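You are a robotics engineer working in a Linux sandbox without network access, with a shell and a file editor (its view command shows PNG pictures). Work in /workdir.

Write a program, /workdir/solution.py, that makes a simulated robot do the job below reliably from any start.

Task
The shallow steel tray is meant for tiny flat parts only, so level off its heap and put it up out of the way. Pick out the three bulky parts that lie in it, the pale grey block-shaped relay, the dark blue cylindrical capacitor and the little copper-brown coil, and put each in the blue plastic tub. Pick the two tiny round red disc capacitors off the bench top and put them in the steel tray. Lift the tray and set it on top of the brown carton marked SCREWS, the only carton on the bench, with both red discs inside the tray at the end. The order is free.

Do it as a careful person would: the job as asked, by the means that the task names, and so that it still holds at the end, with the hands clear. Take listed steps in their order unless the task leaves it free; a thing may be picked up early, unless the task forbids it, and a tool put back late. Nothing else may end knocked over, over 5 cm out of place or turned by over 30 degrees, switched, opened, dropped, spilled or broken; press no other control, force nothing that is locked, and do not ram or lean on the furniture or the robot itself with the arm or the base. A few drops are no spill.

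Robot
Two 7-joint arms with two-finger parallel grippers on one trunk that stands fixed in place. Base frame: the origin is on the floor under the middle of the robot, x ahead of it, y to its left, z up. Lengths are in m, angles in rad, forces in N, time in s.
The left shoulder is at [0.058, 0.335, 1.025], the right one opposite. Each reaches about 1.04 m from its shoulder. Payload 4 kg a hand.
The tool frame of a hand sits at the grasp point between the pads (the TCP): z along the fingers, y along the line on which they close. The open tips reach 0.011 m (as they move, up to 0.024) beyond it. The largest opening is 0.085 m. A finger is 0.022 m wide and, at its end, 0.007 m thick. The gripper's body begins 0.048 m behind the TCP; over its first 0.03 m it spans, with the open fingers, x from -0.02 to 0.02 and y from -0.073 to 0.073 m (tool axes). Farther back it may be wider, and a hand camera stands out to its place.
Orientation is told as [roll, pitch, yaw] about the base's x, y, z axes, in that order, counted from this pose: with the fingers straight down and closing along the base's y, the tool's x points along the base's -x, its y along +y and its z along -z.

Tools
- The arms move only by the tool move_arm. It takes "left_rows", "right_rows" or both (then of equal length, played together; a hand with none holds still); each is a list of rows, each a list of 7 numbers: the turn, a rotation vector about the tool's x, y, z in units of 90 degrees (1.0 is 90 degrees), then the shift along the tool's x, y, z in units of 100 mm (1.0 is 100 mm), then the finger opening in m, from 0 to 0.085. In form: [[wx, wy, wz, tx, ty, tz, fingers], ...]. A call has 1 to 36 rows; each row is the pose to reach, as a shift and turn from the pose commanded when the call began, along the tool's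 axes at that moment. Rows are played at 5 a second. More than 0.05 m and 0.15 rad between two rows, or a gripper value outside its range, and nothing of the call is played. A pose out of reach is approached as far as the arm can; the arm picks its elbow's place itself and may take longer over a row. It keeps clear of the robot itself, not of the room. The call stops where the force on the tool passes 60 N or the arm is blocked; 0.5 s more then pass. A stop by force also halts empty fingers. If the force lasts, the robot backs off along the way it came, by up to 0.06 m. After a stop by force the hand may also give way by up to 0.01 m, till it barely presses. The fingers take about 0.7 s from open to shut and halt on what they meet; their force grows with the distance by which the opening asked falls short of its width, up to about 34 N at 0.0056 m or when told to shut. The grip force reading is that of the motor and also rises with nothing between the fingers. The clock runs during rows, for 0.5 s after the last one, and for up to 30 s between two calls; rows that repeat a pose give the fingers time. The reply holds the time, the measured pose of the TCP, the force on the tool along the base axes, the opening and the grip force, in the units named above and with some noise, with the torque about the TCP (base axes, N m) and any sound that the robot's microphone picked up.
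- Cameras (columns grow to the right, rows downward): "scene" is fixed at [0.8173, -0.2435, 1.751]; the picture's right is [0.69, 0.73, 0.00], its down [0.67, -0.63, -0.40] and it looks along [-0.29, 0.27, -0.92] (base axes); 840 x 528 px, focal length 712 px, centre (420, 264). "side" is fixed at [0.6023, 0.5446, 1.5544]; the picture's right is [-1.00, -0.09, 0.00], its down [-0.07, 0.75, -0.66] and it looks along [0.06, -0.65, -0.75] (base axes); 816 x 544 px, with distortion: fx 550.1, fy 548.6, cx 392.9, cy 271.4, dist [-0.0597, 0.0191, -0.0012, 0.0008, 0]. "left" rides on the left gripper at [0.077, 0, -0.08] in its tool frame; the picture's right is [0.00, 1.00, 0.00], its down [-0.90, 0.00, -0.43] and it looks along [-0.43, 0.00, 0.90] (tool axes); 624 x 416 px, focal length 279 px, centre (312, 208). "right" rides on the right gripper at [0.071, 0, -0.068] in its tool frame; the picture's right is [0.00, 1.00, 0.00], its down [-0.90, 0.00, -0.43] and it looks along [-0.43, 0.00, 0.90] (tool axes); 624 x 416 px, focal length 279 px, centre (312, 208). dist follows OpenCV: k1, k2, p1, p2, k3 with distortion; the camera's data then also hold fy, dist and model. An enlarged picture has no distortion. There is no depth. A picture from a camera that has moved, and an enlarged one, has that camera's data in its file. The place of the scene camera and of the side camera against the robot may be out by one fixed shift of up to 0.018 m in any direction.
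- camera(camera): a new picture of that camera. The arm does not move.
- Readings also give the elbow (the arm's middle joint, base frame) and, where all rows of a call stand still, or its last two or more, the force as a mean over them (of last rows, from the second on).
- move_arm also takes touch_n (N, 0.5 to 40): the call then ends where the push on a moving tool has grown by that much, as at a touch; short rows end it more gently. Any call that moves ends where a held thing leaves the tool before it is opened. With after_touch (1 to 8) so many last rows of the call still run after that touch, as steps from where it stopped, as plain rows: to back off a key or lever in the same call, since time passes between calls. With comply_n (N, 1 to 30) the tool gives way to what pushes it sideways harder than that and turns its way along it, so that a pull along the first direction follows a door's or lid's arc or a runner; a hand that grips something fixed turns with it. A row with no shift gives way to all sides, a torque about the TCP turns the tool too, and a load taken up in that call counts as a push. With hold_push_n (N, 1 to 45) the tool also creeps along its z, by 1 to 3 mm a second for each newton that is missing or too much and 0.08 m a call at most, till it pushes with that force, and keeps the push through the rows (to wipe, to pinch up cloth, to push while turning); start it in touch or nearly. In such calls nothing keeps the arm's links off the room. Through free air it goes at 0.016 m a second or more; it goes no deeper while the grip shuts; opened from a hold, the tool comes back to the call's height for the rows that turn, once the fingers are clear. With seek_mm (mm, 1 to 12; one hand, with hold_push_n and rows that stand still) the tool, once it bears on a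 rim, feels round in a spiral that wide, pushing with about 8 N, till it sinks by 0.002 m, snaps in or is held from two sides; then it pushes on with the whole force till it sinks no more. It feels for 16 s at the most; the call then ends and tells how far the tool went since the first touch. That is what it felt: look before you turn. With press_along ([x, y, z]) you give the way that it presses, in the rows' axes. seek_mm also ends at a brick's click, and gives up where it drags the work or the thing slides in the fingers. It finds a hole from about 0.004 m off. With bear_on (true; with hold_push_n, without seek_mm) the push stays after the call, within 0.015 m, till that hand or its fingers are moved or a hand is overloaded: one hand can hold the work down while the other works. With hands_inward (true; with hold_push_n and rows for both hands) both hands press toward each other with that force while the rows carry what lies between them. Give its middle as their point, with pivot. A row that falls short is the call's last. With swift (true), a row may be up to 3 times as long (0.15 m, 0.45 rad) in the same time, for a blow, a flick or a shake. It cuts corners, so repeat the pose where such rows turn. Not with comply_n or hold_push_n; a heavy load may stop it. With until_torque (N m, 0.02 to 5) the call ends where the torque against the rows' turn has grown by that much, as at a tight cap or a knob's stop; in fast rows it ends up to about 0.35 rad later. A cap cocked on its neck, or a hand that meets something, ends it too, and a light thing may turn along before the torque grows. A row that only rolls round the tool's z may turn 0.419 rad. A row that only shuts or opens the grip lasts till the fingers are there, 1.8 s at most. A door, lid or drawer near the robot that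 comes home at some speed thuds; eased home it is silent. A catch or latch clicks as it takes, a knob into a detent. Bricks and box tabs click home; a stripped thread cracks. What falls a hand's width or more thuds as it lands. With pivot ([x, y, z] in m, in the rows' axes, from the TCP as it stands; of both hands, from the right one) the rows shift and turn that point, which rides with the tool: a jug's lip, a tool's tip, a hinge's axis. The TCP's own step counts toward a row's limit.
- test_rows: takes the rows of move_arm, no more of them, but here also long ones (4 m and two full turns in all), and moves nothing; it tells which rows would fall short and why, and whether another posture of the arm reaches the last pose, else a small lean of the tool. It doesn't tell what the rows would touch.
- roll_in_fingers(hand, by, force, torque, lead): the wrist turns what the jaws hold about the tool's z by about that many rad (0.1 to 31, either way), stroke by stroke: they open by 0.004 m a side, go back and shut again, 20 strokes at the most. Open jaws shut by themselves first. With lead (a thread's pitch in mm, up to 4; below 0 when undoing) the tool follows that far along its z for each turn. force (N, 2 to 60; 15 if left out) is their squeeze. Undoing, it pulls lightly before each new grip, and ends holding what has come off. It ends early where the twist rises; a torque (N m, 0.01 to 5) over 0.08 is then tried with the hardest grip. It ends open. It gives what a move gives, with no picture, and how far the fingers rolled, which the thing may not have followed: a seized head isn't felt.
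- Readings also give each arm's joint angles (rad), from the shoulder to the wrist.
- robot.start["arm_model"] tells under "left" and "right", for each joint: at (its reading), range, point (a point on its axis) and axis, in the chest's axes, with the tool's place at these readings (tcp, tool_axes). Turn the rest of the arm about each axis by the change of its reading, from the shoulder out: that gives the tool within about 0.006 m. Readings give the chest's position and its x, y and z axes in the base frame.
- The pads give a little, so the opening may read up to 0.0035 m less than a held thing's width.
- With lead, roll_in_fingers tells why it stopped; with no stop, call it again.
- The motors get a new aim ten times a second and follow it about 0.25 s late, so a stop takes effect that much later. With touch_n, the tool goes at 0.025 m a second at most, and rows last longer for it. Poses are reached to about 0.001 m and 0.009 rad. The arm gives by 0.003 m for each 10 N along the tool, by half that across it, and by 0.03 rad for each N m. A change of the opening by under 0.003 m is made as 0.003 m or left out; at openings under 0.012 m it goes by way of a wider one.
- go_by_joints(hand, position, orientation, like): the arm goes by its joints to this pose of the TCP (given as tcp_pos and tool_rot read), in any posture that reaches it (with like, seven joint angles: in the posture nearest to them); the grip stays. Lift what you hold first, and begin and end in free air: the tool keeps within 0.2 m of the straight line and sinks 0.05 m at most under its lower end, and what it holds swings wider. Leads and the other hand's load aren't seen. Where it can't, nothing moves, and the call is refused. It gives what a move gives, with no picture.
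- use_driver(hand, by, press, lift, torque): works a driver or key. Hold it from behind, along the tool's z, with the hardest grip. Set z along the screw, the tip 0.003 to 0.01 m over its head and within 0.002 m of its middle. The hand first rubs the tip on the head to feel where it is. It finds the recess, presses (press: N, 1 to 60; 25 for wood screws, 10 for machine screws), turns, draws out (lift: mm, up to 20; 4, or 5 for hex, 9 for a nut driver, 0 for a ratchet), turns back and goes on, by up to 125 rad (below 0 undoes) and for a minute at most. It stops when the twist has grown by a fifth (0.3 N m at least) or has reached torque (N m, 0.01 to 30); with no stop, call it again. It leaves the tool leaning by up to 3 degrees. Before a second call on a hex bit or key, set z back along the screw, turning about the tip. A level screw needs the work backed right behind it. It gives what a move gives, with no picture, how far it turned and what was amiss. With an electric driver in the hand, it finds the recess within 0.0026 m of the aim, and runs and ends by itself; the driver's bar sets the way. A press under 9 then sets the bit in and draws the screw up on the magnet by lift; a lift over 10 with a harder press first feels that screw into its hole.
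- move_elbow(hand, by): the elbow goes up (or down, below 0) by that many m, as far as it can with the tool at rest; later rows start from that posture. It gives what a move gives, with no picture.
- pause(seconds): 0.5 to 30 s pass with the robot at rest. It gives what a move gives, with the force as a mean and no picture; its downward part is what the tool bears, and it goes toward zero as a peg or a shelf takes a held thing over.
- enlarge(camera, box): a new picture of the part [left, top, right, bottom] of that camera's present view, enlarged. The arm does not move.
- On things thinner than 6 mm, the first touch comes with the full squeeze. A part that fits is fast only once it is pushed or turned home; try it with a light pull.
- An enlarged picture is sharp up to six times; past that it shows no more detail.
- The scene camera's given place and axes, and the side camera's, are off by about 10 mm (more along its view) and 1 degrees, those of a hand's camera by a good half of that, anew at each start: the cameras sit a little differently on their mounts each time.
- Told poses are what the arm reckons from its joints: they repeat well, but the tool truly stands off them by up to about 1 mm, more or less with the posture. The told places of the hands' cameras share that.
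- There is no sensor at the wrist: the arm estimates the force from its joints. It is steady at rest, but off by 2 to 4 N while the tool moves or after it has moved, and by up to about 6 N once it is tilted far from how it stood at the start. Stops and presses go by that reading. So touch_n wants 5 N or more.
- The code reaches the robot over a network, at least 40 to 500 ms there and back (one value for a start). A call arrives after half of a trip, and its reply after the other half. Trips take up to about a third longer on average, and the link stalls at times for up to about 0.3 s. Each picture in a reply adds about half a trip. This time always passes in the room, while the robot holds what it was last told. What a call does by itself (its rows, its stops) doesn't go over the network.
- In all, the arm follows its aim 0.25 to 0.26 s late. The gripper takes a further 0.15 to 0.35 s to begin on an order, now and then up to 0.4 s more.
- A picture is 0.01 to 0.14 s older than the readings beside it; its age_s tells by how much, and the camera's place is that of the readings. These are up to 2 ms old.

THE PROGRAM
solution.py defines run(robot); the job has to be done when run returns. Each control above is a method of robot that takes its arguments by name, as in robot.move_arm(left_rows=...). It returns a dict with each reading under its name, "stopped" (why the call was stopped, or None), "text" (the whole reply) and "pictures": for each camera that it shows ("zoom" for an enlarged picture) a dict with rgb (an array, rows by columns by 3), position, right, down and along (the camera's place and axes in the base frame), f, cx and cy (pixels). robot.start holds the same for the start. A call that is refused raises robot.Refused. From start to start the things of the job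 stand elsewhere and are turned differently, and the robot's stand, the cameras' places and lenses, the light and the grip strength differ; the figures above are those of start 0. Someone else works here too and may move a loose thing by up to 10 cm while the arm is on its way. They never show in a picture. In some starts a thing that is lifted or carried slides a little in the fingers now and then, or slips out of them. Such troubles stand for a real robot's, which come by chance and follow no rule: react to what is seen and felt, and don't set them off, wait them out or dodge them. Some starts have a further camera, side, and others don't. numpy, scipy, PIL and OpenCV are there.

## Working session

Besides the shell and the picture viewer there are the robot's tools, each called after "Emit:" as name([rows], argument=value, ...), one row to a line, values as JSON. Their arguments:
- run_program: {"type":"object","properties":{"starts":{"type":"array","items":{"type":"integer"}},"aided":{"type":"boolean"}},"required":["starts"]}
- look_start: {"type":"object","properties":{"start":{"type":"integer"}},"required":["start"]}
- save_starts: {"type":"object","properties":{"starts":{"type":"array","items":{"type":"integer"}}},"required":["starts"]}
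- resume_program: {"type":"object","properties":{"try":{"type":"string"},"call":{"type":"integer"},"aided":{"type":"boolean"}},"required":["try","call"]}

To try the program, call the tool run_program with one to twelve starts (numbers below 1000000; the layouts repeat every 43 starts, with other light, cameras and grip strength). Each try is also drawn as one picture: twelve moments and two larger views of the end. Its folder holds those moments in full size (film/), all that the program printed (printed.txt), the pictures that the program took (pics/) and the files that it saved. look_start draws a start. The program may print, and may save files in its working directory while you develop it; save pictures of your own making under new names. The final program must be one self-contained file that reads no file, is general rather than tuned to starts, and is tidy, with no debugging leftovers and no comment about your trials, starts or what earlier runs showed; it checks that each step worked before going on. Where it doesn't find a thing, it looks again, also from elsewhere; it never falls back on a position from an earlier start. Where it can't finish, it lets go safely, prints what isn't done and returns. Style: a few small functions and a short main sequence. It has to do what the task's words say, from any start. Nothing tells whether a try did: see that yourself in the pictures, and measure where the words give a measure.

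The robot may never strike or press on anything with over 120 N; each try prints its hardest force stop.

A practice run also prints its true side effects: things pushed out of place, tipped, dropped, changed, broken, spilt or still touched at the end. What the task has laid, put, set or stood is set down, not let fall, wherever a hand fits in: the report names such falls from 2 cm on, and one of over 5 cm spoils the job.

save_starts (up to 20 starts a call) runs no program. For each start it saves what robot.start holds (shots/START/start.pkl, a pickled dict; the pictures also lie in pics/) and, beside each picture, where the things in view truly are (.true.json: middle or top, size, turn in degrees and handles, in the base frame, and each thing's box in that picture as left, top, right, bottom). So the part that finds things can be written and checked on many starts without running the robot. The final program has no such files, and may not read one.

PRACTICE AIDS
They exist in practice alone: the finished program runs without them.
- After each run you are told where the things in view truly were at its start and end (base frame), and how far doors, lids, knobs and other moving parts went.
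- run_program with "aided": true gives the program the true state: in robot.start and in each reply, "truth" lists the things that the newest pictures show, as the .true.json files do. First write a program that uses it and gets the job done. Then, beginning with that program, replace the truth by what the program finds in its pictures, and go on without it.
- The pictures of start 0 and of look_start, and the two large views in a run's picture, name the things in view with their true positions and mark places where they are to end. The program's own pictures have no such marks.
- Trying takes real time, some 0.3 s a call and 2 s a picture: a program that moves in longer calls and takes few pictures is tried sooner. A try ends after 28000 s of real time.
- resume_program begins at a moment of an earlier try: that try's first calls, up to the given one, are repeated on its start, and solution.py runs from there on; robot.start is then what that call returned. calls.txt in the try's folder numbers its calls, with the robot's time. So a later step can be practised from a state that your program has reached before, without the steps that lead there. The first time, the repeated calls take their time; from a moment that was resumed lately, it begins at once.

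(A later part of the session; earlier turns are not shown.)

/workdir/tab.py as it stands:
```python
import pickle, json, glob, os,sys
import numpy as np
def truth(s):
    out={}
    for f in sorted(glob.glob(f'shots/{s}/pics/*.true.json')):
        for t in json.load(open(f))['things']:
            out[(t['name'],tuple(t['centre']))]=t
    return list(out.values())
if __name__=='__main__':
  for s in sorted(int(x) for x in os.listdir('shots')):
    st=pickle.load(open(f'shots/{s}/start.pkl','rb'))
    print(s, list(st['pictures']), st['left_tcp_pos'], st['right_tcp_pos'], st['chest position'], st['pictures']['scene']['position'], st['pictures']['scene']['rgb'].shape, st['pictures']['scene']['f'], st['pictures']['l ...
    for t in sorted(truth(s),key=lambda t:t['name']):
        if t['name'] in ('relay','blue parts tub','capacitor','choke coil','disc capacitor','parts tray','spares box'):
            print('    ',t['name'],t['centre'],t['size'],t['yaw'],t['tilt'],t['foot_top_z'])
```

Emit:
save_starts(starts=[40,41,42,43,44,45,46,47,48,49,50,51,52,53,54,55,56,57,58,59])

```text
shots/40: start.pkl, pics/000_scene.true.json, pics/000_right.true.json, pics/000_left.true.json, pics/000_side.true.json
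shots/41: start.pkl, pics/000_scene.true.json, pics/000_right.true.json, pics/000_left.true.json, pics/000_side.true.json
shots/42: start.pkl, pics/000_scene.true.json, pics/000_right.true.json, pics/000_left.true.json, pics/000_side.true.json
shots/43: start.pkl, pics/000_scene.true.json, pics/000_right.true.json, pics/000_left.true.json, pics/000_side.true.json
shots/44: start.pkl, pics/000_scene.true.json, pics/000_right.true.json, pics/000_left.true.json, pics/000_side.true.json
shots/45: start.pkl, pics/000_scene.true.json, pics/000_right.true.json, pics/000_left.true.json, pics/000_side.true.json
shots/46: start.pkl, pics/000_scene.true.json, pics/000_right.true.json, pics/000_left.true.json, pics/000_side.true.json
shots/47: start.pkl, pics/000_scene.true.json, pics/000_right.true.json, pics/000_left.true.json, pics/000_side.true.json
shots/48: start.pkl, pics/000_scene.true.json, pics/000_right.true.json, pics/000_left.true.json, pics/000_side.true.json
shots/49: start.pkl, pics/000_scene.true.json, pics/000_right.true.json, pics/000_left.true.json, pics/000_side.true.json
shots/50: start.pkl, pics/000_scene.true.json, pics/000_right.true.json, pics/000_left.true.json, pics/000_side.true.json
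shots/51: start.pkl, pics/000_scene.true.json, pics/000_right.true.json, pics/000_left.true.json, pics/000_side.true.json
shots/52: start.pkl, pics/000_scene.true.json, pics/000_right.true.json, pics/000_left.true.json, pics/000_side.true.json
shots/53: start.pkl, pics/000_scene.true.json, pics/000_right.true.json, pics/000_left.true.json, pics/000_side.true.json
shots/54: start.pkl, pics/000_scene.true.json, pics/000_right.true.json, pics/000_left.true.json, pics/000_side.true.json
shots/55: start.pkl, pics/000_scene.true.json, pics/000_right.true.json, pics/000_left.true.json, pics/000_side.true.json
shots/56: start.pkl, pics/000_scene.true.json, pics/000_right.true.json, pics/000_left.true.json, pics/000_side.true.json
shots/57: start.pkl, pics/000_scene.true.json, pics/000_right.true.json, pics/000_left.true.json, pics/000_side.true.json
shots/58: start.pkl, pics/000_scene.true.json, pics/000_right.true.json, pics/000_left.true.json, pics/000_side.true.json
shots/59: start.pkl, pics/000_scene.true.json, pics/000_right.true.json, pics/000_left.true.json, pics/000_side.true.json
```

```bash
cd /workdir; cat > tab2.py <<'E'
from tab import *
for s in sorted(int(x) for x in os.listdir('shots')):
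    st=pickle.load(open(f'shots/{s}/start.pkl','rb'))
    T=truth(s)
    g=lambda n:[ (t['centre'][0],t['centre'][1],int(t['yaw'])) for t in T if t['name']==n]
    print(s,'S' if 'side' in st['pictures'] else '-',np.round(st['pictures']['scene']['position'],2),'tray',*g('parts tray'),'tub',*g('blue parts tub'),'box',*g('spares box'),'d',*[(t['centre'][0],t['centre'][1],int(t['yaw']),t['tilt']) for t in T if t['name']=='disc capacitor'], {t['foot_top_z'][0] for t in T if t['name']=='parts tray'})
print({t['name'] for s in os.listdir('shots') for t in truth(s)})
E
python3 tab2.py | tail -n +21
cat > mont.py <<'E'
import cv2, numpy as np, sys
def mont(files,out,cols,w=None):
    ims=[cv2.imread(f) if isinstance(f,str) else f for f in files]
    if w: ims=[cv2.resize(i,(w,int(i.shape[0]*w/i.shape[1])),interpolation=cv2.INTER_AREA if w<i.shape[1] else cv2.INTER_CUBIC) for i in ims]
    H=max(i.shape[0] for i in ims); W=max(i.shape[1] for i in ims)
    rows=(len(ims)+cols-1)//cols
    M=np.zeros((rows*H,cols*W,3),np.uint8)
    for k,i in enumerate(ims):
        M[k//cols*H:k//cols*H+i.shape[0],k%cols*W:k%cols*W+i.shape[1]]=i
    cv2.imwrite(out,M)
if __name__=='__main__':
    mont(sys.argv[4:],sys.argv[1],int(sys.argv[2]),int(sys.argv[3]) or None)
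E
python3 mont.py /tmp/m.png 2 0 shots/{1,3,5,7,8,12}/pics/000_scene.png
```

```text
20 S [0.91 0.02 1.79] tray (0.73, 0.04, 175) tub (0.65, -0.075, 180) box (0.623, -0.238, -173) d (0.78, 0.278, 91, 21) (0.88, 0.379, -11, 2) {0.76}
21 S [ 1.34 -0.02  1.43] tray (0.68, 0.04, 175) tub (0.568, -0.09, 18) box (0.789, -0.223, -95) d (0.783, 0.451, -158, 2) (0.767, 0.183, -154, 2) {0.76}
22 S [1.36 0.09 1.39] tray (0.68, -0.06, 175) tub (0.582, -0.289, -12) box (0.836, -0.324, -54) d (0.728, 0.261, 61, 2) (0.775, 0.192, -51, 2) {0.76}
23 S [0.59 0.1  1.79] tray (0.73, 0.04, 175) tub (0.65, -0.075, 180) box (0.694, -0.239, -177) d (0.865, 0.327, 103, 2) (0.829, 0.186, 74, 2) {0.76}
24 S [ 1.18 -0.16  1.6 ] tray (0.68, -0.06, 175) tub (0.6, -0.175, 180) box (0.574, -0.337, 166) d (0.771, 0.361, 117, 2) (0.742, 0.202, 148, 2) {0.76}
25 S [0.85 0.08 1.76] tray (0.68, -0.06, 175) tub (0.6, -0.175, 180) box (0.759, -0.313, -82) d (0.774, 0.347, 6, 2) (0.809, 0.073, -55, 2) {0.76}
26 S [0.71 0.69 1.38] tray (0.73, -0.01, 175) tub (0.605, -0.19, -62) box (0.863, -0.276, -159) d (0.844, 0.323, 143, 2) (0.76, 0.226, -144, 6) {0.76}
27 S [1.28 0.25 1.45] tray (0.68, -0.06, 175) tub (0.6, -0.175, 180) box (0.63, -0.339, -57) d (0.784, 0.368, 91, 2) (0.684, 0.181, -20, 21) {0.76}
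28 S [0.92 0.07 1.72] tray (0.68, 0.04, 175) tub (0.6, -0.075, -180) box (0.838, -0.24, 115) d (0.78, 0.352, -162, 2) (0.717, 0.271, 78, 2) {0.76}
29 S [0.7  0.66 1.39] tray (0.73, -0.01, 175) tub (0.665, -0.285, 173) box (0.869, -0.265, 126) d (0.764, 0.321, -23, 2) (0.746, 0.234, 12, 23) {0.76}
30 S [0.9  0.15 1.64] tray (0.68, 0.04, 175) tub (0.6, -0.075, 180) box (0.779, -0.129, -4) d (0.63, 0.131, 34, 2) (0.704, 0.343, 93, 2) {0.76}
31 S [ 0.67 -0.06  1.75] tray (0.68, -0.06, 175) tub (0.571, -0.175, -2) box (0.62, -0.32, 180) d (0.763, 0.197, -167, 2) (0.7, 0.18, -43, 18) {0.76}
32 S [0.92 0.54 1.43] tray (0.68, 0.04, 175) tub (0.6, -0.075, 180) box (0.675, -0.236, 164) d (0.672, 0.311, -115, 2) (0.74, 0.294, -167, 2) {0.76}
33 S [1.07 0.5  1.39] tray (0.68, -0.06, 175) tub (0.628, -0.28, -82) box (0.857, -0.301, -90) d (0.651, 0.034, 121, 2) (0.719, 0.271, 169, 2) {0.76}
34 S [ 0.78 -0.12  1.79] tray (0.68, -0.01, 175) tub (0.631, -0.118, 5) box (0.654, -0.288, 170) d (0.835, 0.307, -56, 2) (0.809, 0.261, -166, 2) {0.76}
35 S [ 0.64 -0.02  1.7 ] tray (0.73, -0.06, 175) tub (0.861, -0.232, 61) box (0.663, -0.287, 117) d (0.769, 0.031, 15, 2) (0.822, 0.069, -171, 2) {0.76}
36 S [ 0.81 -0.05  1.77] tray (0.73, -0.01, 175) tub (0.84, -0.187, -109) box (0.662, -0.296, 101) d (0.845, 0.106, -33, 2) (0.832, 0.294, 117, 2) {0.76}
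37 S [1.14 0.21 1.55] tray (0.68, -0.06, 175) tub (0.585, -0.213, -116) box (0.813, -0.261, -106) d (0.824, 0.279, 80, 2) (0.749, 0.201, 176, 2) {0.76}
38 S [1.05 0.56 1.42] tray (0.68, 0.04, 175) tub (0.787, -0.156, 29) box (0.595, -0.239, 8) d (0.647, 0.117, -25, 2) (0.794, 0.353, -15, 2) {0.76}
39 S [0.86 0.04 1.67] tray (0.68, 0.04, 175) tub (0.58, -0.107, -50) box (0.824, -0.149, -7) d (0.771, 0.293, 158, 2) (0.787, 0.159, -91, 2) {0.76}
40 S [1.17 0.45 1.43] tray (0.68, -0.01, 175) tub (0.6, -0.125, -180) box (0.805, -0.268, -102) d (0.763, 0.374, 180, 2) (0.787, 0.279, -89, 2) {0.76}
41 S [0.54 0.13 1.81] tray (0.73, 0.04, 175) tub (0.614, -0.187, -68) box (0.802, -0.238, 113) d (0.877, 0.307, 99, 2) (0.842, 0.44, -58, 2) {0.76}
42 S [ 0.78 -0.02  1.8 ] tray (0.68, -0.01, 175) tub (0.665, -0.127, 6) box (0.624, -0.294, -103) d (0.78, 0.375, 107, 2) (0.657, 0.078, -146, 2) {0.76}
43 S [ 0.8  -0.06  1.78] tray (0.68, -0.01, 175) tub (0.6, -0.125, -180) box (0.593, -0.305, -83) d (0.83, 0.262, -148, 2) (0.673, 0.258, -87, 2) {0.76}
44 S [0.39 0.14 1.7 ] tray (0.73, -0.01, 175) tub (0.65, -0.125, 180) box (0.781, -0.266, 99) d (0.864, 0.266, -160, 2) (0.881, 0.124, 95, 2) {0.76}
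45 S [0.75 0.03 1.78] tray (0.68, 0.04, 175) tub (0.6, -0.075, 180) box (0.597, -0.233, -117) d (0.806, 0.315, 18, 2) (0.704, 0.132, 133, 2) {0.76}
46 S [0.86 0.07 1.73] tray (0.68, -0.01, 175) tub (0.708, -0.122, -176) box (0.701, -0.262, -87) d (0.67, 0.409, -139, 15) (0.713, 0.32, -69, 2) {0.76}
47 S [0.58 0.72 1.41] tray (0.68, -0.06, 175) tub (0.595, -0.291, 4) box (0.819, -0.279, -126) d (0.827, 0.256, -12, 2) (0.673, 0.357, -100, 2) {0.76}
48 S [ 1.31 -0.01  1.48] tray (0.68, -0.01, 175) tub (0.575, -0.207, 18) box (0.821, -0.225, 128) d (0.75, 0.089, 45, 2) (0.801, 0.384, -93, 2) {0.76}
49 S [0.41 0.18 1.74] tray (0.68, 0.04, 175) tub (0.66, -0.068, 2) box (0.724, -0.241, -76) d (0.724, 0.123, 112, 2) (0.69, 0.415, -127, 2) {0.76}
50 S [0.88 0.02 1.73] tray (0.68, -0.01, 175) tub (0.789, -0.252, -8) box (0.59, -0.234, 84) d (0.807, 0.239, -168, 2) (0.806, 0.335, -99, 2) {0.76}
51 S [0.77 0.02 1.8 ] tray (0.68, -0.06, 175) tub (0.761, -0.257, 62) box (0.58, -0.338, -9) d (0.672, 0.041, -149, 2) (0.781, 0.333, 100, 2) {0.76}
52 S [1.15 0.46 1.41] tray (0.68, -0.06, 175) tub (0.6, -0.175, 180) box (0.808, -0.298, 95) d (0.719, 0.037, -152, 2) (0.795, 0.33, 173, 2) {0.76}
53 S [1.22 0.56 1.16] tray (0.68, -0.01, 175) tub (0.781, -0.15, 123) box (0.594, -0.201, -16) d (0.837, 0.324, -102, 2) (0.74, 0.293, -147, 2) {0.76}
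54 S [0.65 0.51 1.48] tray (0.73, -0.01, 175) tub (0.65, -0.125, 180) box (0.74, -0.271, 88) d (0.879, 0.127, -153, 2) (0.789, 0.215, -94, 2) {0.76}
55 S [0.53 0.12 1.77] tray (0.68, -0.01, 175) tub (0.797, -0.188, 133) box (0.601, -0.189, -173) d (0.671, 0.087, -21, 2) (0.802, 0.368, -145, 2) {0.76}
56 S [0.46 0.08 1.78] tray (0.68, -0.01, 175) tub (0.622, -0.142, 176) box (0.641, -0.289, -82) d (0.678, 0.252, -79, 2) (0.795, 0.3, 65, 2) {0.76}
57 S [0.39 0.01 1.74] tray (0.68, -0.01, 175) tub (0.6, -0.125, -180) box (0.589, -0.274, 80) d (0.797, 0.245, -109, 2) (0.699, 0.292, -129, 2) {0.76}
58 S [1.12 0.31 1.47] tray (0.73, -0.01, 175) tub (0.84, -0.175, -150) box (0.64, -0.201, 12) d (0.738, 0.278, -53, 2) (0.793, 0.08, 63, 2) {0.76}
59 S [1.23 0.08 1.57] tray (0.68, -0.01, 175) tub (0.6, -0.125, 180) box (0.6, -0.286, 174) d (0.816, 0.335, -90, 2) (0.798, 0.404, 100, 2) {0.76}
{'choke coil', 'spares box', 'heat sink', 'disc capacitor', 'blue parts tub', 'far socket switch', 'extension board', 'middle socket switch', 'sprung battery contact', 'tester switch', 'iron rest', 'orange iron plug', 'soldering iron', 'parts tray', 'screw', 'mains switch', 'relay', 'capacitor', 'near socket switch', 'black plug adapter', 'AV line tester'}
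```

View /tmp/m.png

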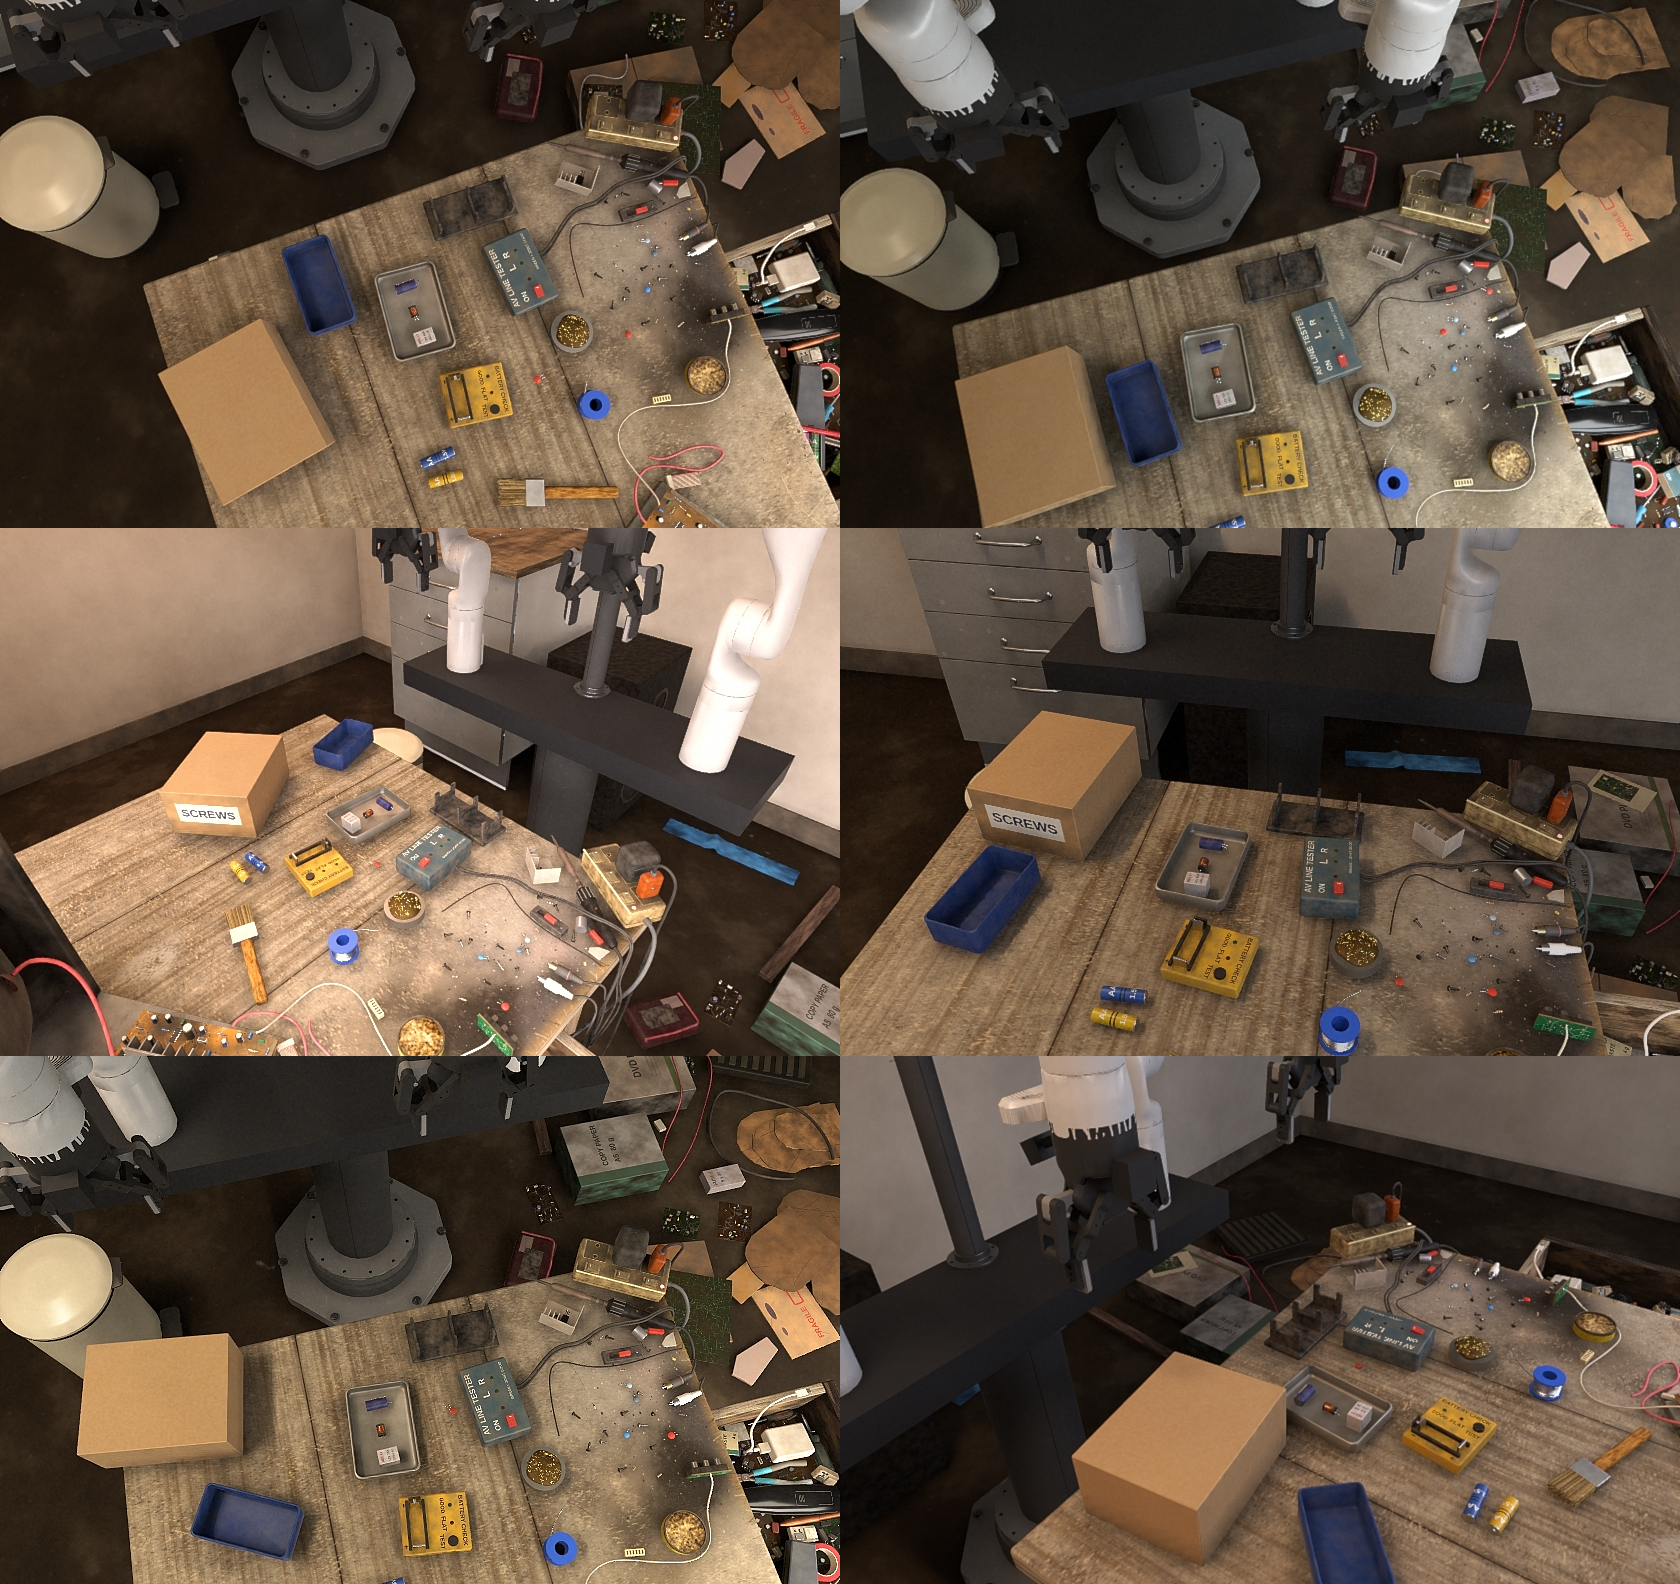

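```bash
cd /workdir; cat > base.py <<'E'
import numpy as np, cv2, pickle, os
from scipy.spatial.transform import Rotation as Rot
R0=np.diag([-1.,1,-1])
def pose(r,h):
    return np.array(r[h+'_tcp_pos']), Rot.from_euler('xyz',r[h+'_tool_rot']).as_matrix()@R0
def ori(yaw=0,tilt=0,az=0):
    a=np.radians(az)
    return Rot.from_rotvec(np.radians(tilt)*np.array([np.sin(a),-np.cos(a),0])).as_matrix()@Rot.from_euler('z',yaw,degrees=True).as_matrix()@R0
class B:
    def __init__(s,robot): s.robot=robot; s.r=robot.start; s.log=[]
    def move(s,h,p,R,g,step=0.04,**kw):
        p0,Ra=pose(s.r,h); d=Ra.T@(np.array(p)-p0); w=Rot.from_matrix(Ra.T@R).as_rotvec()
        n=int(max(np.linalg.norm(d)/step,np.linalg.norm(w)/0.12))+1
        rows=[[*(w*k/n/(np.pi/2)),*(d*k/n*10),g] for k in range(1,n+1)]
        rows=[[float(x) for x in r] for r in rows]
        s.r=s.robot.move_arm(**{h+'_rows':rows},**kw)
        q,Rq=pose(s.r,h)
        print(h,'to',np.round(p,4),'err',np.round((q-p)*1000,1),np.round(Rot.from_matrix(Rq.T@R).magnitude(),3),s.r['stopped'],s.r[h+'_joint angles'],s.r[h+'_force'],s.r[h+'_grip_width'],s.r['time_s'],list(s.r.get('pictures',{})))
        return s.r
    def pic(s,c,box=None):
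        r=s.robot.camera(camera=c) if box is None else s.robot.enlarge(camera=c,box=box)
        s.log.append(r); return r
    def save(s): pickle.dump(s.log,open('log.pkl','wb'))
E
cat base.py > solution.py; cat >> solution.py <<'E'
def run(robot):
    print(os.getcwd(), os.listdir('.'), [x for x in dir(robot) if not x.startswith('_')])
    b=B(robot)
    r=b.move('right',[0.45,-0.35,1.1],ori(),0.085); print(r['text']); print(r.keys())
    r=b.move('left',[0.62,0.0,0.92],ori(),0.085)
    r=b.pic('left'); print(r['text']); print(r.keys())
    r=b.pic('left',[208,139,416,277]); print(r['text']); print({k:(v if k!='rgb' else v.shape) for k,v in r['pictures']['zoom'].items()})
    r=b.move('left',[0.67,0.0,0.85],ori(),0.085)
    b.pic('left'); b.pic('left',[208,139,416,277]); b.pic('left',[162,50,462,350])
    r=b.move('left',[0.67,0.0,0.85],ori(),0.03)
    b.pic('left')
    r=b.move('left',[0.67,0.0,0.85],ori(),0.0)
    r=b.move('left',[0.67,0.0,0.85],ori(),0.0)
    b.pic('left');b.pic('left',[208,139,416,277])
    r=b.move('left',[0.67,0.258,0.9],ori(),0.085)
    r=b.move('left',[0.67,0.258,0.82],ori(),0.085)
    b.pic('left');b.pic('left',[260,173,364,243])
    r=b.move('left',[0.72,0.258,0.95],ori(),0.085)
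    b.pic('left');b.pic('left',[156,104,468,312])
    print(robot.test_rows(left_rows=[[0,0,0,-1.5,0,1.6,0.085]])['text'])
    r=b.move('left',[0.87,0.258,0.95],ori(),0.085); print(r['text'])
    r=b.move('left',[0.8,0.258,0.95],ori(0,20),0.085); print(r['text'])
    b.pic('left')
    b.pic('scene',[400,300,560,440])
    b.pic('side',[320,280,440,360])
    b.save()
E
```

```text
(no output)
```

Emit:
run_program(starts=[0], aided=true)

```text
start 0: the program ran to its end; ended at 18 s after 27 calls; force stops 0; side effects: none; picture: runs/004_start0/film.png
truly, at the start (base frame, m): relay middle [0.72, -0.01, 0.775], turned -180.0 degrees; blue parts tub middle [0.6, -0.125, 0.78], turned -180.0 degrees; capacitor middle [0.642, -0.006, 0.771], turned -90.0 degrees; choke coil middle [0.684, -0.012, 0.77], turned -180.0 degrees; disc capacitor middle [0.83, 0.262, 0.762], turned -148.0 degrees; parts tray middle [0.68, -0.01, 0.77], turned 175.0 degrees; disc capacitor middle [0.673, 0.258, 0.762], turned -87.0 degrees; spares box middle [0.593, -0.305, 0.805], turned -83.0 degrees; far socket switch middle [0.523, 0.345, 0.798], turned to -10.0 degrees (shut -10.0, open 10.0); black plug adapter middle [0.514, 0.401, 0.812], turned -120.0 degrees; heat sink middle [0.574, 0.284, 0.775], turned -130.0 degrees; iron rest middle [0.565, 0.12, 0.782], turned -92.0 degrees; middle socket switch middle [0.545, 0.383, 0.798], turned to -10.0 degrees (shut -10.0, open 10.0); orange iron plug middle [0.54, 0.434, 0.808], turned -120.0 degrees; extension board middle [0.528, 0.393, 0.778], turned -120.0 degrees; near socket switch middle [0.566, 0.419, 0.798], turned to -10.0 degrees (shut -10.0, open 10.0)
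truly, at the end (base frame, m): relay middle [0.72, -0.01, 0.775], turned -180.0 degrees; blue parts tub middle [0.6, -0.125, 0.78], turned -180.0 degrees; capacitor middle [0.642, -0.006, 0.771], turned -90.0 degrees; choke coil middle [0.684, -0.012, 0.77], turned -180.0 degrees; disc capacitor middle [0.83, 0.262, 0.762], turned -148.0 degrees; parts tray middle [0.68, -0.01, 0.77], turned 175.0 degrees; disc capacitor middle [0.673, 0.258, 0.762], turned -87.0 degrees; spares box middle [0.593, -0.305, 0.805], turned -83.0 degrees; screw middle [0.769, 0.263, 0.762], turned 150.0 degrees; screw middle [0.81, 0.298, 0.762], turned 95.0 degrees; screw middle [0.768, 0.286, 0.762], turned 70.0 degrees; brass wool tip cleaner middle [0.785, 0.19, 0.773], turned -180.0 degrees; screw middle [0.758, 0.292, 0.762], turned 20.0 degrees; tester switch middle [0.715, 0.162, 0.795], turned to -10.0 degrees (shut -10.0, open 10.0); disc capacitor middle [0.763, 0.323, 0.762], turned 130.0 degrees; screw middle [0.724, 0.261, 0.762], turned 40.0 degrees
truly, parts that move: far socket switch turns from -10 (shut) to 10 (open) degrees: -10 at the start, -10 to -10 on the way, -10 at the end; middle socket switch turns from -10 (shut) to 10 (open) degrees: -10 at the start, -10 to -10 on the way, -10 at the end; near socket switch turns from -10 (shut) to 10 (open) degrees: -10 at the start, -10 to -10 on the way, -10 at the end; sprung battery contact slides from 0 (shut) to 4 (open) mm: -0 at the start, -0 to -0 on the way, -0 at the end; tester switch turns from -10 (shut) to 10 (open) degrees: -10 at the start, -10 to -10 on the way, -10 at the end; black test button slides from 0 (shut) to 1 (open) mm: -0 at the start, -0 to -0 on the way, -0 at the end; red slider slides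 from 0 (shut) to 12 (open) mm: -0 at the start, -0 to -0 on the way, -0 at the end
 0.258 0.82 ] err [ 0.4  0.6 -0.6] 0.011 None [-0.164, 1.033, -0.67, 1.11, 0.623, 1.19, 2.66] [-0.3, -1.1, 2.0] 0.0852 12.4 []
left to [0.72  0.258 0.95 ] err [0.  0.9 0.2] 0.005 None [-0.054, 1.045, -0.679, 0.576, 0.572, 1.621, 2.843] [-0.6, -0.2, 1.3] 0.0852 14.2 []
left hand would fall short: row 1 (row 1: joint 4, 7 at its end (1 is at the shoulder); short by 0.147 m and 0.0 rad; no clear posture reaches the last pose from here; it does with the tool turned by [0.0, -0.524, 0.0] rad about the base axes)
left to [0.87  0.258 0.95 ] err [-116.8    0.4    0.7] 0.007 None [0.091, 1.239, -0.625, 0.047, 0.611, 1.862, 3.019] [-0.3, -0.3, 1.6] 0.0852 15.7 []
time_s: 15.7
left_tcp_pos: [0.7532, 0.2584, 0.9507]
left_tool_rot: [-0.005, -0.002, 0.004]
left_force: [-0.3, -0.3, 1.6]
left_torque: [-0.07, -0.05, 0.12]
left_grip_width: 0.0852
left_grip_force: 0.0
left_joint angles: [0.091, 1.239, -0.625, 0.047, 0.611, 1.862, 3.019]
left_elbow: [0.456, 0.3011, 1.1658]
left hand out of reach, approached as far as the arm can: row 1 (row 1: joint 4, 7 at its end (1 is at the shoulder); short by 0.004 m and 0.0 rad)
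right_tcp_pos: [0.45, -0.3502, 1.1002]
right_tool_rot: [0.0, -0.002, -0.002]
right_force: [0.2, -1.4, 0.6]
right_torque: [0.0, 0.0, 0.01]
right_grip_width: 0.0852
right_grip_force: 0.0
right_joint angles: [-0.932, 0.557, -1.506, 1.452, 0.559, 1.637, 2.62]
right_elbow: [0.1801, -0.511, 1.3851]
left joints allow a turn about the tool's z of: [0.0, -5.934]
chest position: [-0.0001, -0.0001, 1.0247]
chest axes: [[1.0, 0.0, 0.0], [0.0, 1.0, 0.0], [0.0, 0.0, 1.0]]
left to [0.8   0.258 0.95 ] err [ 0.2  0.  -1.2] 0.007 None [-0.117, 0.986, -0.71, 0.808, 0.716, 1.176, 2.737] [-2.5, -1.2, 1.4] 0.0852 17.2 []
time_s: 17.2
left_tcp_pos: [0.8002, 0.258, 0.9488]
left_tool_rot: [0.006, -0.346, -0.005]
left_force: [-2.5, -1.2, 1.4]
left_torque: [0.15, -0.26, 0.09]
left_grip_width: 0.0852
left_grip_force: 0.0
left_joint angles: [-0.117, 0.986, -0.71, 0.808, 0.716, 1.176, 2.737]
left_elbow: [0.4061, 0.3771, 1.26]
right_tcp_pos: [0.4501, -0.3502, 1.1001]
right_tool_rot: [0.002, -0.002, -0.002]
right_force: [0.0, -1.0, 0.0]
right_torque: [-0.03, -0.03, -0.05]
right_grip_width: 0.0852
right_grip_force: 0.0
right_joint angles: [-0.932, 0.559, -1.506, 1.45, 0.559, 1.637, 2.62]
right_elbow: [0.181, -0.5122, 1.3851]
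left joints allow a turn about the tool's z of: [0.349, -6.283]
chest position: [-0.0001, -0.0001, 1.0247]
chest axes: [[1.0, 0.0, 0.0], [0.0, 1.0, 0.0], [0.0, 0.0, 1.0]]
```

```bash
cd /workdir; ls runs/004_start0 runs/004_start0/pics; grep -v -E '^(left|right)_|^chest' runs/004_start0/printed.txt | cut -c1-400 | head -30; cat runs/004_start0/calls.txt | cut -c1-150 | head -8
```

```text
runs/004_start0:
calls.txt
film
film.png
log.pkl
pics
printed.txt
solution.py

runs/004_start0/pics:
000_left.json
000_left.png
000_right.json
000_right.png
000_scene.json
000_scene.png
000_side.json
000_side.png
003_left.json
003_left.png
004_zoom.json
004_zoom.png
007_left.json
007_left.png
008_zoom.json
008_zoom.png
009_zoom.json
009_zoom.png
011_left.json
011_left.png
014_left.json
014_left.png
015_zoom.json
015_zoom.png
019_left.json
019_left.png
020_zoom.json
020_zoom.png
022_left.json
022_left.png
023_zoom.json
023_zoom.png
028_left.json
028_left.png
029_zoom.json
029_zoom.png
030_zoom.json
030_zoom.png
/workdir/runs/004_start0 ['.link', 'solution.py', 'printed.txt', 'pics'] ['Refused', 'start']
right to [ 0.45 -0.35  1.1 ] err [ 0.  -0.6  0.3] 0.004 None [-0.934, 0.56, -1.508, 1.45, 0.559, 1.637, 2.621] [-0.2, -0.5, 0.5] 0.0852 1.6 []
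time_s: 1.6
right joints allow a turn about the tool's z of: [6.109, -0.873]
dict_keys(['stopped', 'text', 'time_s', 'left_tcp_pos', 'left_tool_rot', 'left_force', 'left_torque', 'left_grip_width', 'left_grip_force', 'left_joint angles', 'left_elbow', 'right_tcp_pos', 'right_tool_rot', 'right_force', 'right_torque', 'right_grip_width', 'right_grip_force', 'right_joint angles', 'right_elbow', "right joints allow a turn about the tool's z of", 'chest position', 'chest axes',
left to [0.62 0.   0.92] err [-0.1 -0.2 -0.1] 0.004 None [0.328, 1.021, -0.679, 0.752, 0.567, 1.503, 2.368] [-0.1, -0.9, 1.3] 0.0852 3.5 []
taken
dict_keys(['stopped', 'text', 'taken', 'truth', 'pictures'])
3.00 times; it has an f, cx and cy of its own
{'position': array([ 5.421e-01, -3.000e-04,  9.993e-01]), 'right': array([4.e-04, 1.e+00, 7.e-04]), 'down': array([ 9.033e-01, -6.000e-04,  4.290e-01]), 'along': array([ 4.290e-01,  4.000e-04, -9.033e-01]), 'f': 837.0, 'cx': 312.0, 'cy': 208.0, 'age_s': 0.032, 'rgb': (416, 624, 3)}
left to [0.67 0.   0.85] err [ 0.2  0.3 -0.6] 0.002 None [0.356, 1.203, -0.642, 0.545, 0.595, 1.494, 2.468] [0.3, 0.4, 0.5] 0.0852 5.1 []
left to [0.67 0.   0.85] err [ 0.  -0.6  0.8] 0.004 None [0.354, 1.196, -0.642, 0.555, 0.593, 1.485, 2.466] [1.4, 0.0, -0.2] 0.03 6.9 []
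left to [0.67 0.   0.85] err [0.1 0.4 0.2] 0.004 None [0.353, 1.196, -0.642, 0.56, 0.593, 1.482, 2.464] [0.7, 0.6, 0.3] 0.0 8.3 []
left to [0.67 0.   0.85] err [0.2 0.4 0.3] 0.005 None [0.36, 1.204, -0.641, 0.534, 0.593, 1.503, 2.471] [0.2, 0.5, 0.3] 0.0 9.1 []
left to [0.67  0.258 0.9  ] err [-0.3 -0.8 -1.1] 0.012 None [-0.176, 0.951, -0.721, 1.018, 0.571, 1.349, 2.712] [1.1, -0.7, 3.2] 0.0852 11.3 []
left to [0.67  0.258 0.82 ] err [ 0.4  0.6 -0.6] 0.011 None [-0.164, 1.033, -0.67, 1.11, 0.623, 1.19, 2.66] [-0.3, -1.1, 2.0] 0.0852 12.4 []
left to [0.72  0.258 0.95 ] err [0.  0.9 0.2] 0.005 None [-0.054, 1.045, -0.679, 0.576, 0.572, 1.621, 2.843] [-0.6, -0.2, 1.3] 0.0852 14.2 []
left hand would fall short: row 1 (row 1: joint 4, 7 at its end (1 is at the shoulder); short by 0.147 m and 0.0 rad; no clear posture reaches the last pose from here; it does with the tool turned by [0.0, -0.524, 0.0] rad about the base axes)
left to [0.87  0.258 0.95 ] err [-116.8    0.4    0.7] 0.007 None [0.091, 1.239, -0.625, 0.047, 0.611, 1.862, 3.019] [-0.3, -0.3, 1.6] 0.0852 15.7 []
time_s: 15.7
left hand out of reach, approached as far as the arm can: row 1 (row 1: joint 4, 7 at its end (1 is at the shoulder); short by 0.004 m and 0.0 rad)
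left joints allow a turn about the tool's z of: [0.0, -5.934]
left to [0.8   0.258 0.95 ] err [ 0.2  0.  -1.2] 0.007 None [-0.117, 0.986, -0.71, 0.808, 0.716, 1.176, 2.737] [-2.5, -1.2, 1.4] 0.0852 17.2 []
time_s: 17.2
left joints allow a turn about the tool's z of: [0.349, -6.283]
1 1.6 s move_arm
2 3.5 s move_arm
3 3.6 s camera
4 3.7 s enlarge
5 5.1 s move_arm
6 5.2 s camera
7 5.3 s enlarge
8 5.4 s enlarge
```

```bash
cd /workdir; python3 mont.py /tmp/m.png 3 0 runs/004_start0/pics/{003_left,004_zoom,007_left,009_zoom,011_left,014_left,019_left,020_zoom,022_left,023_zoom,028_left,029_zoom}.png
```

```text
(no output)
```

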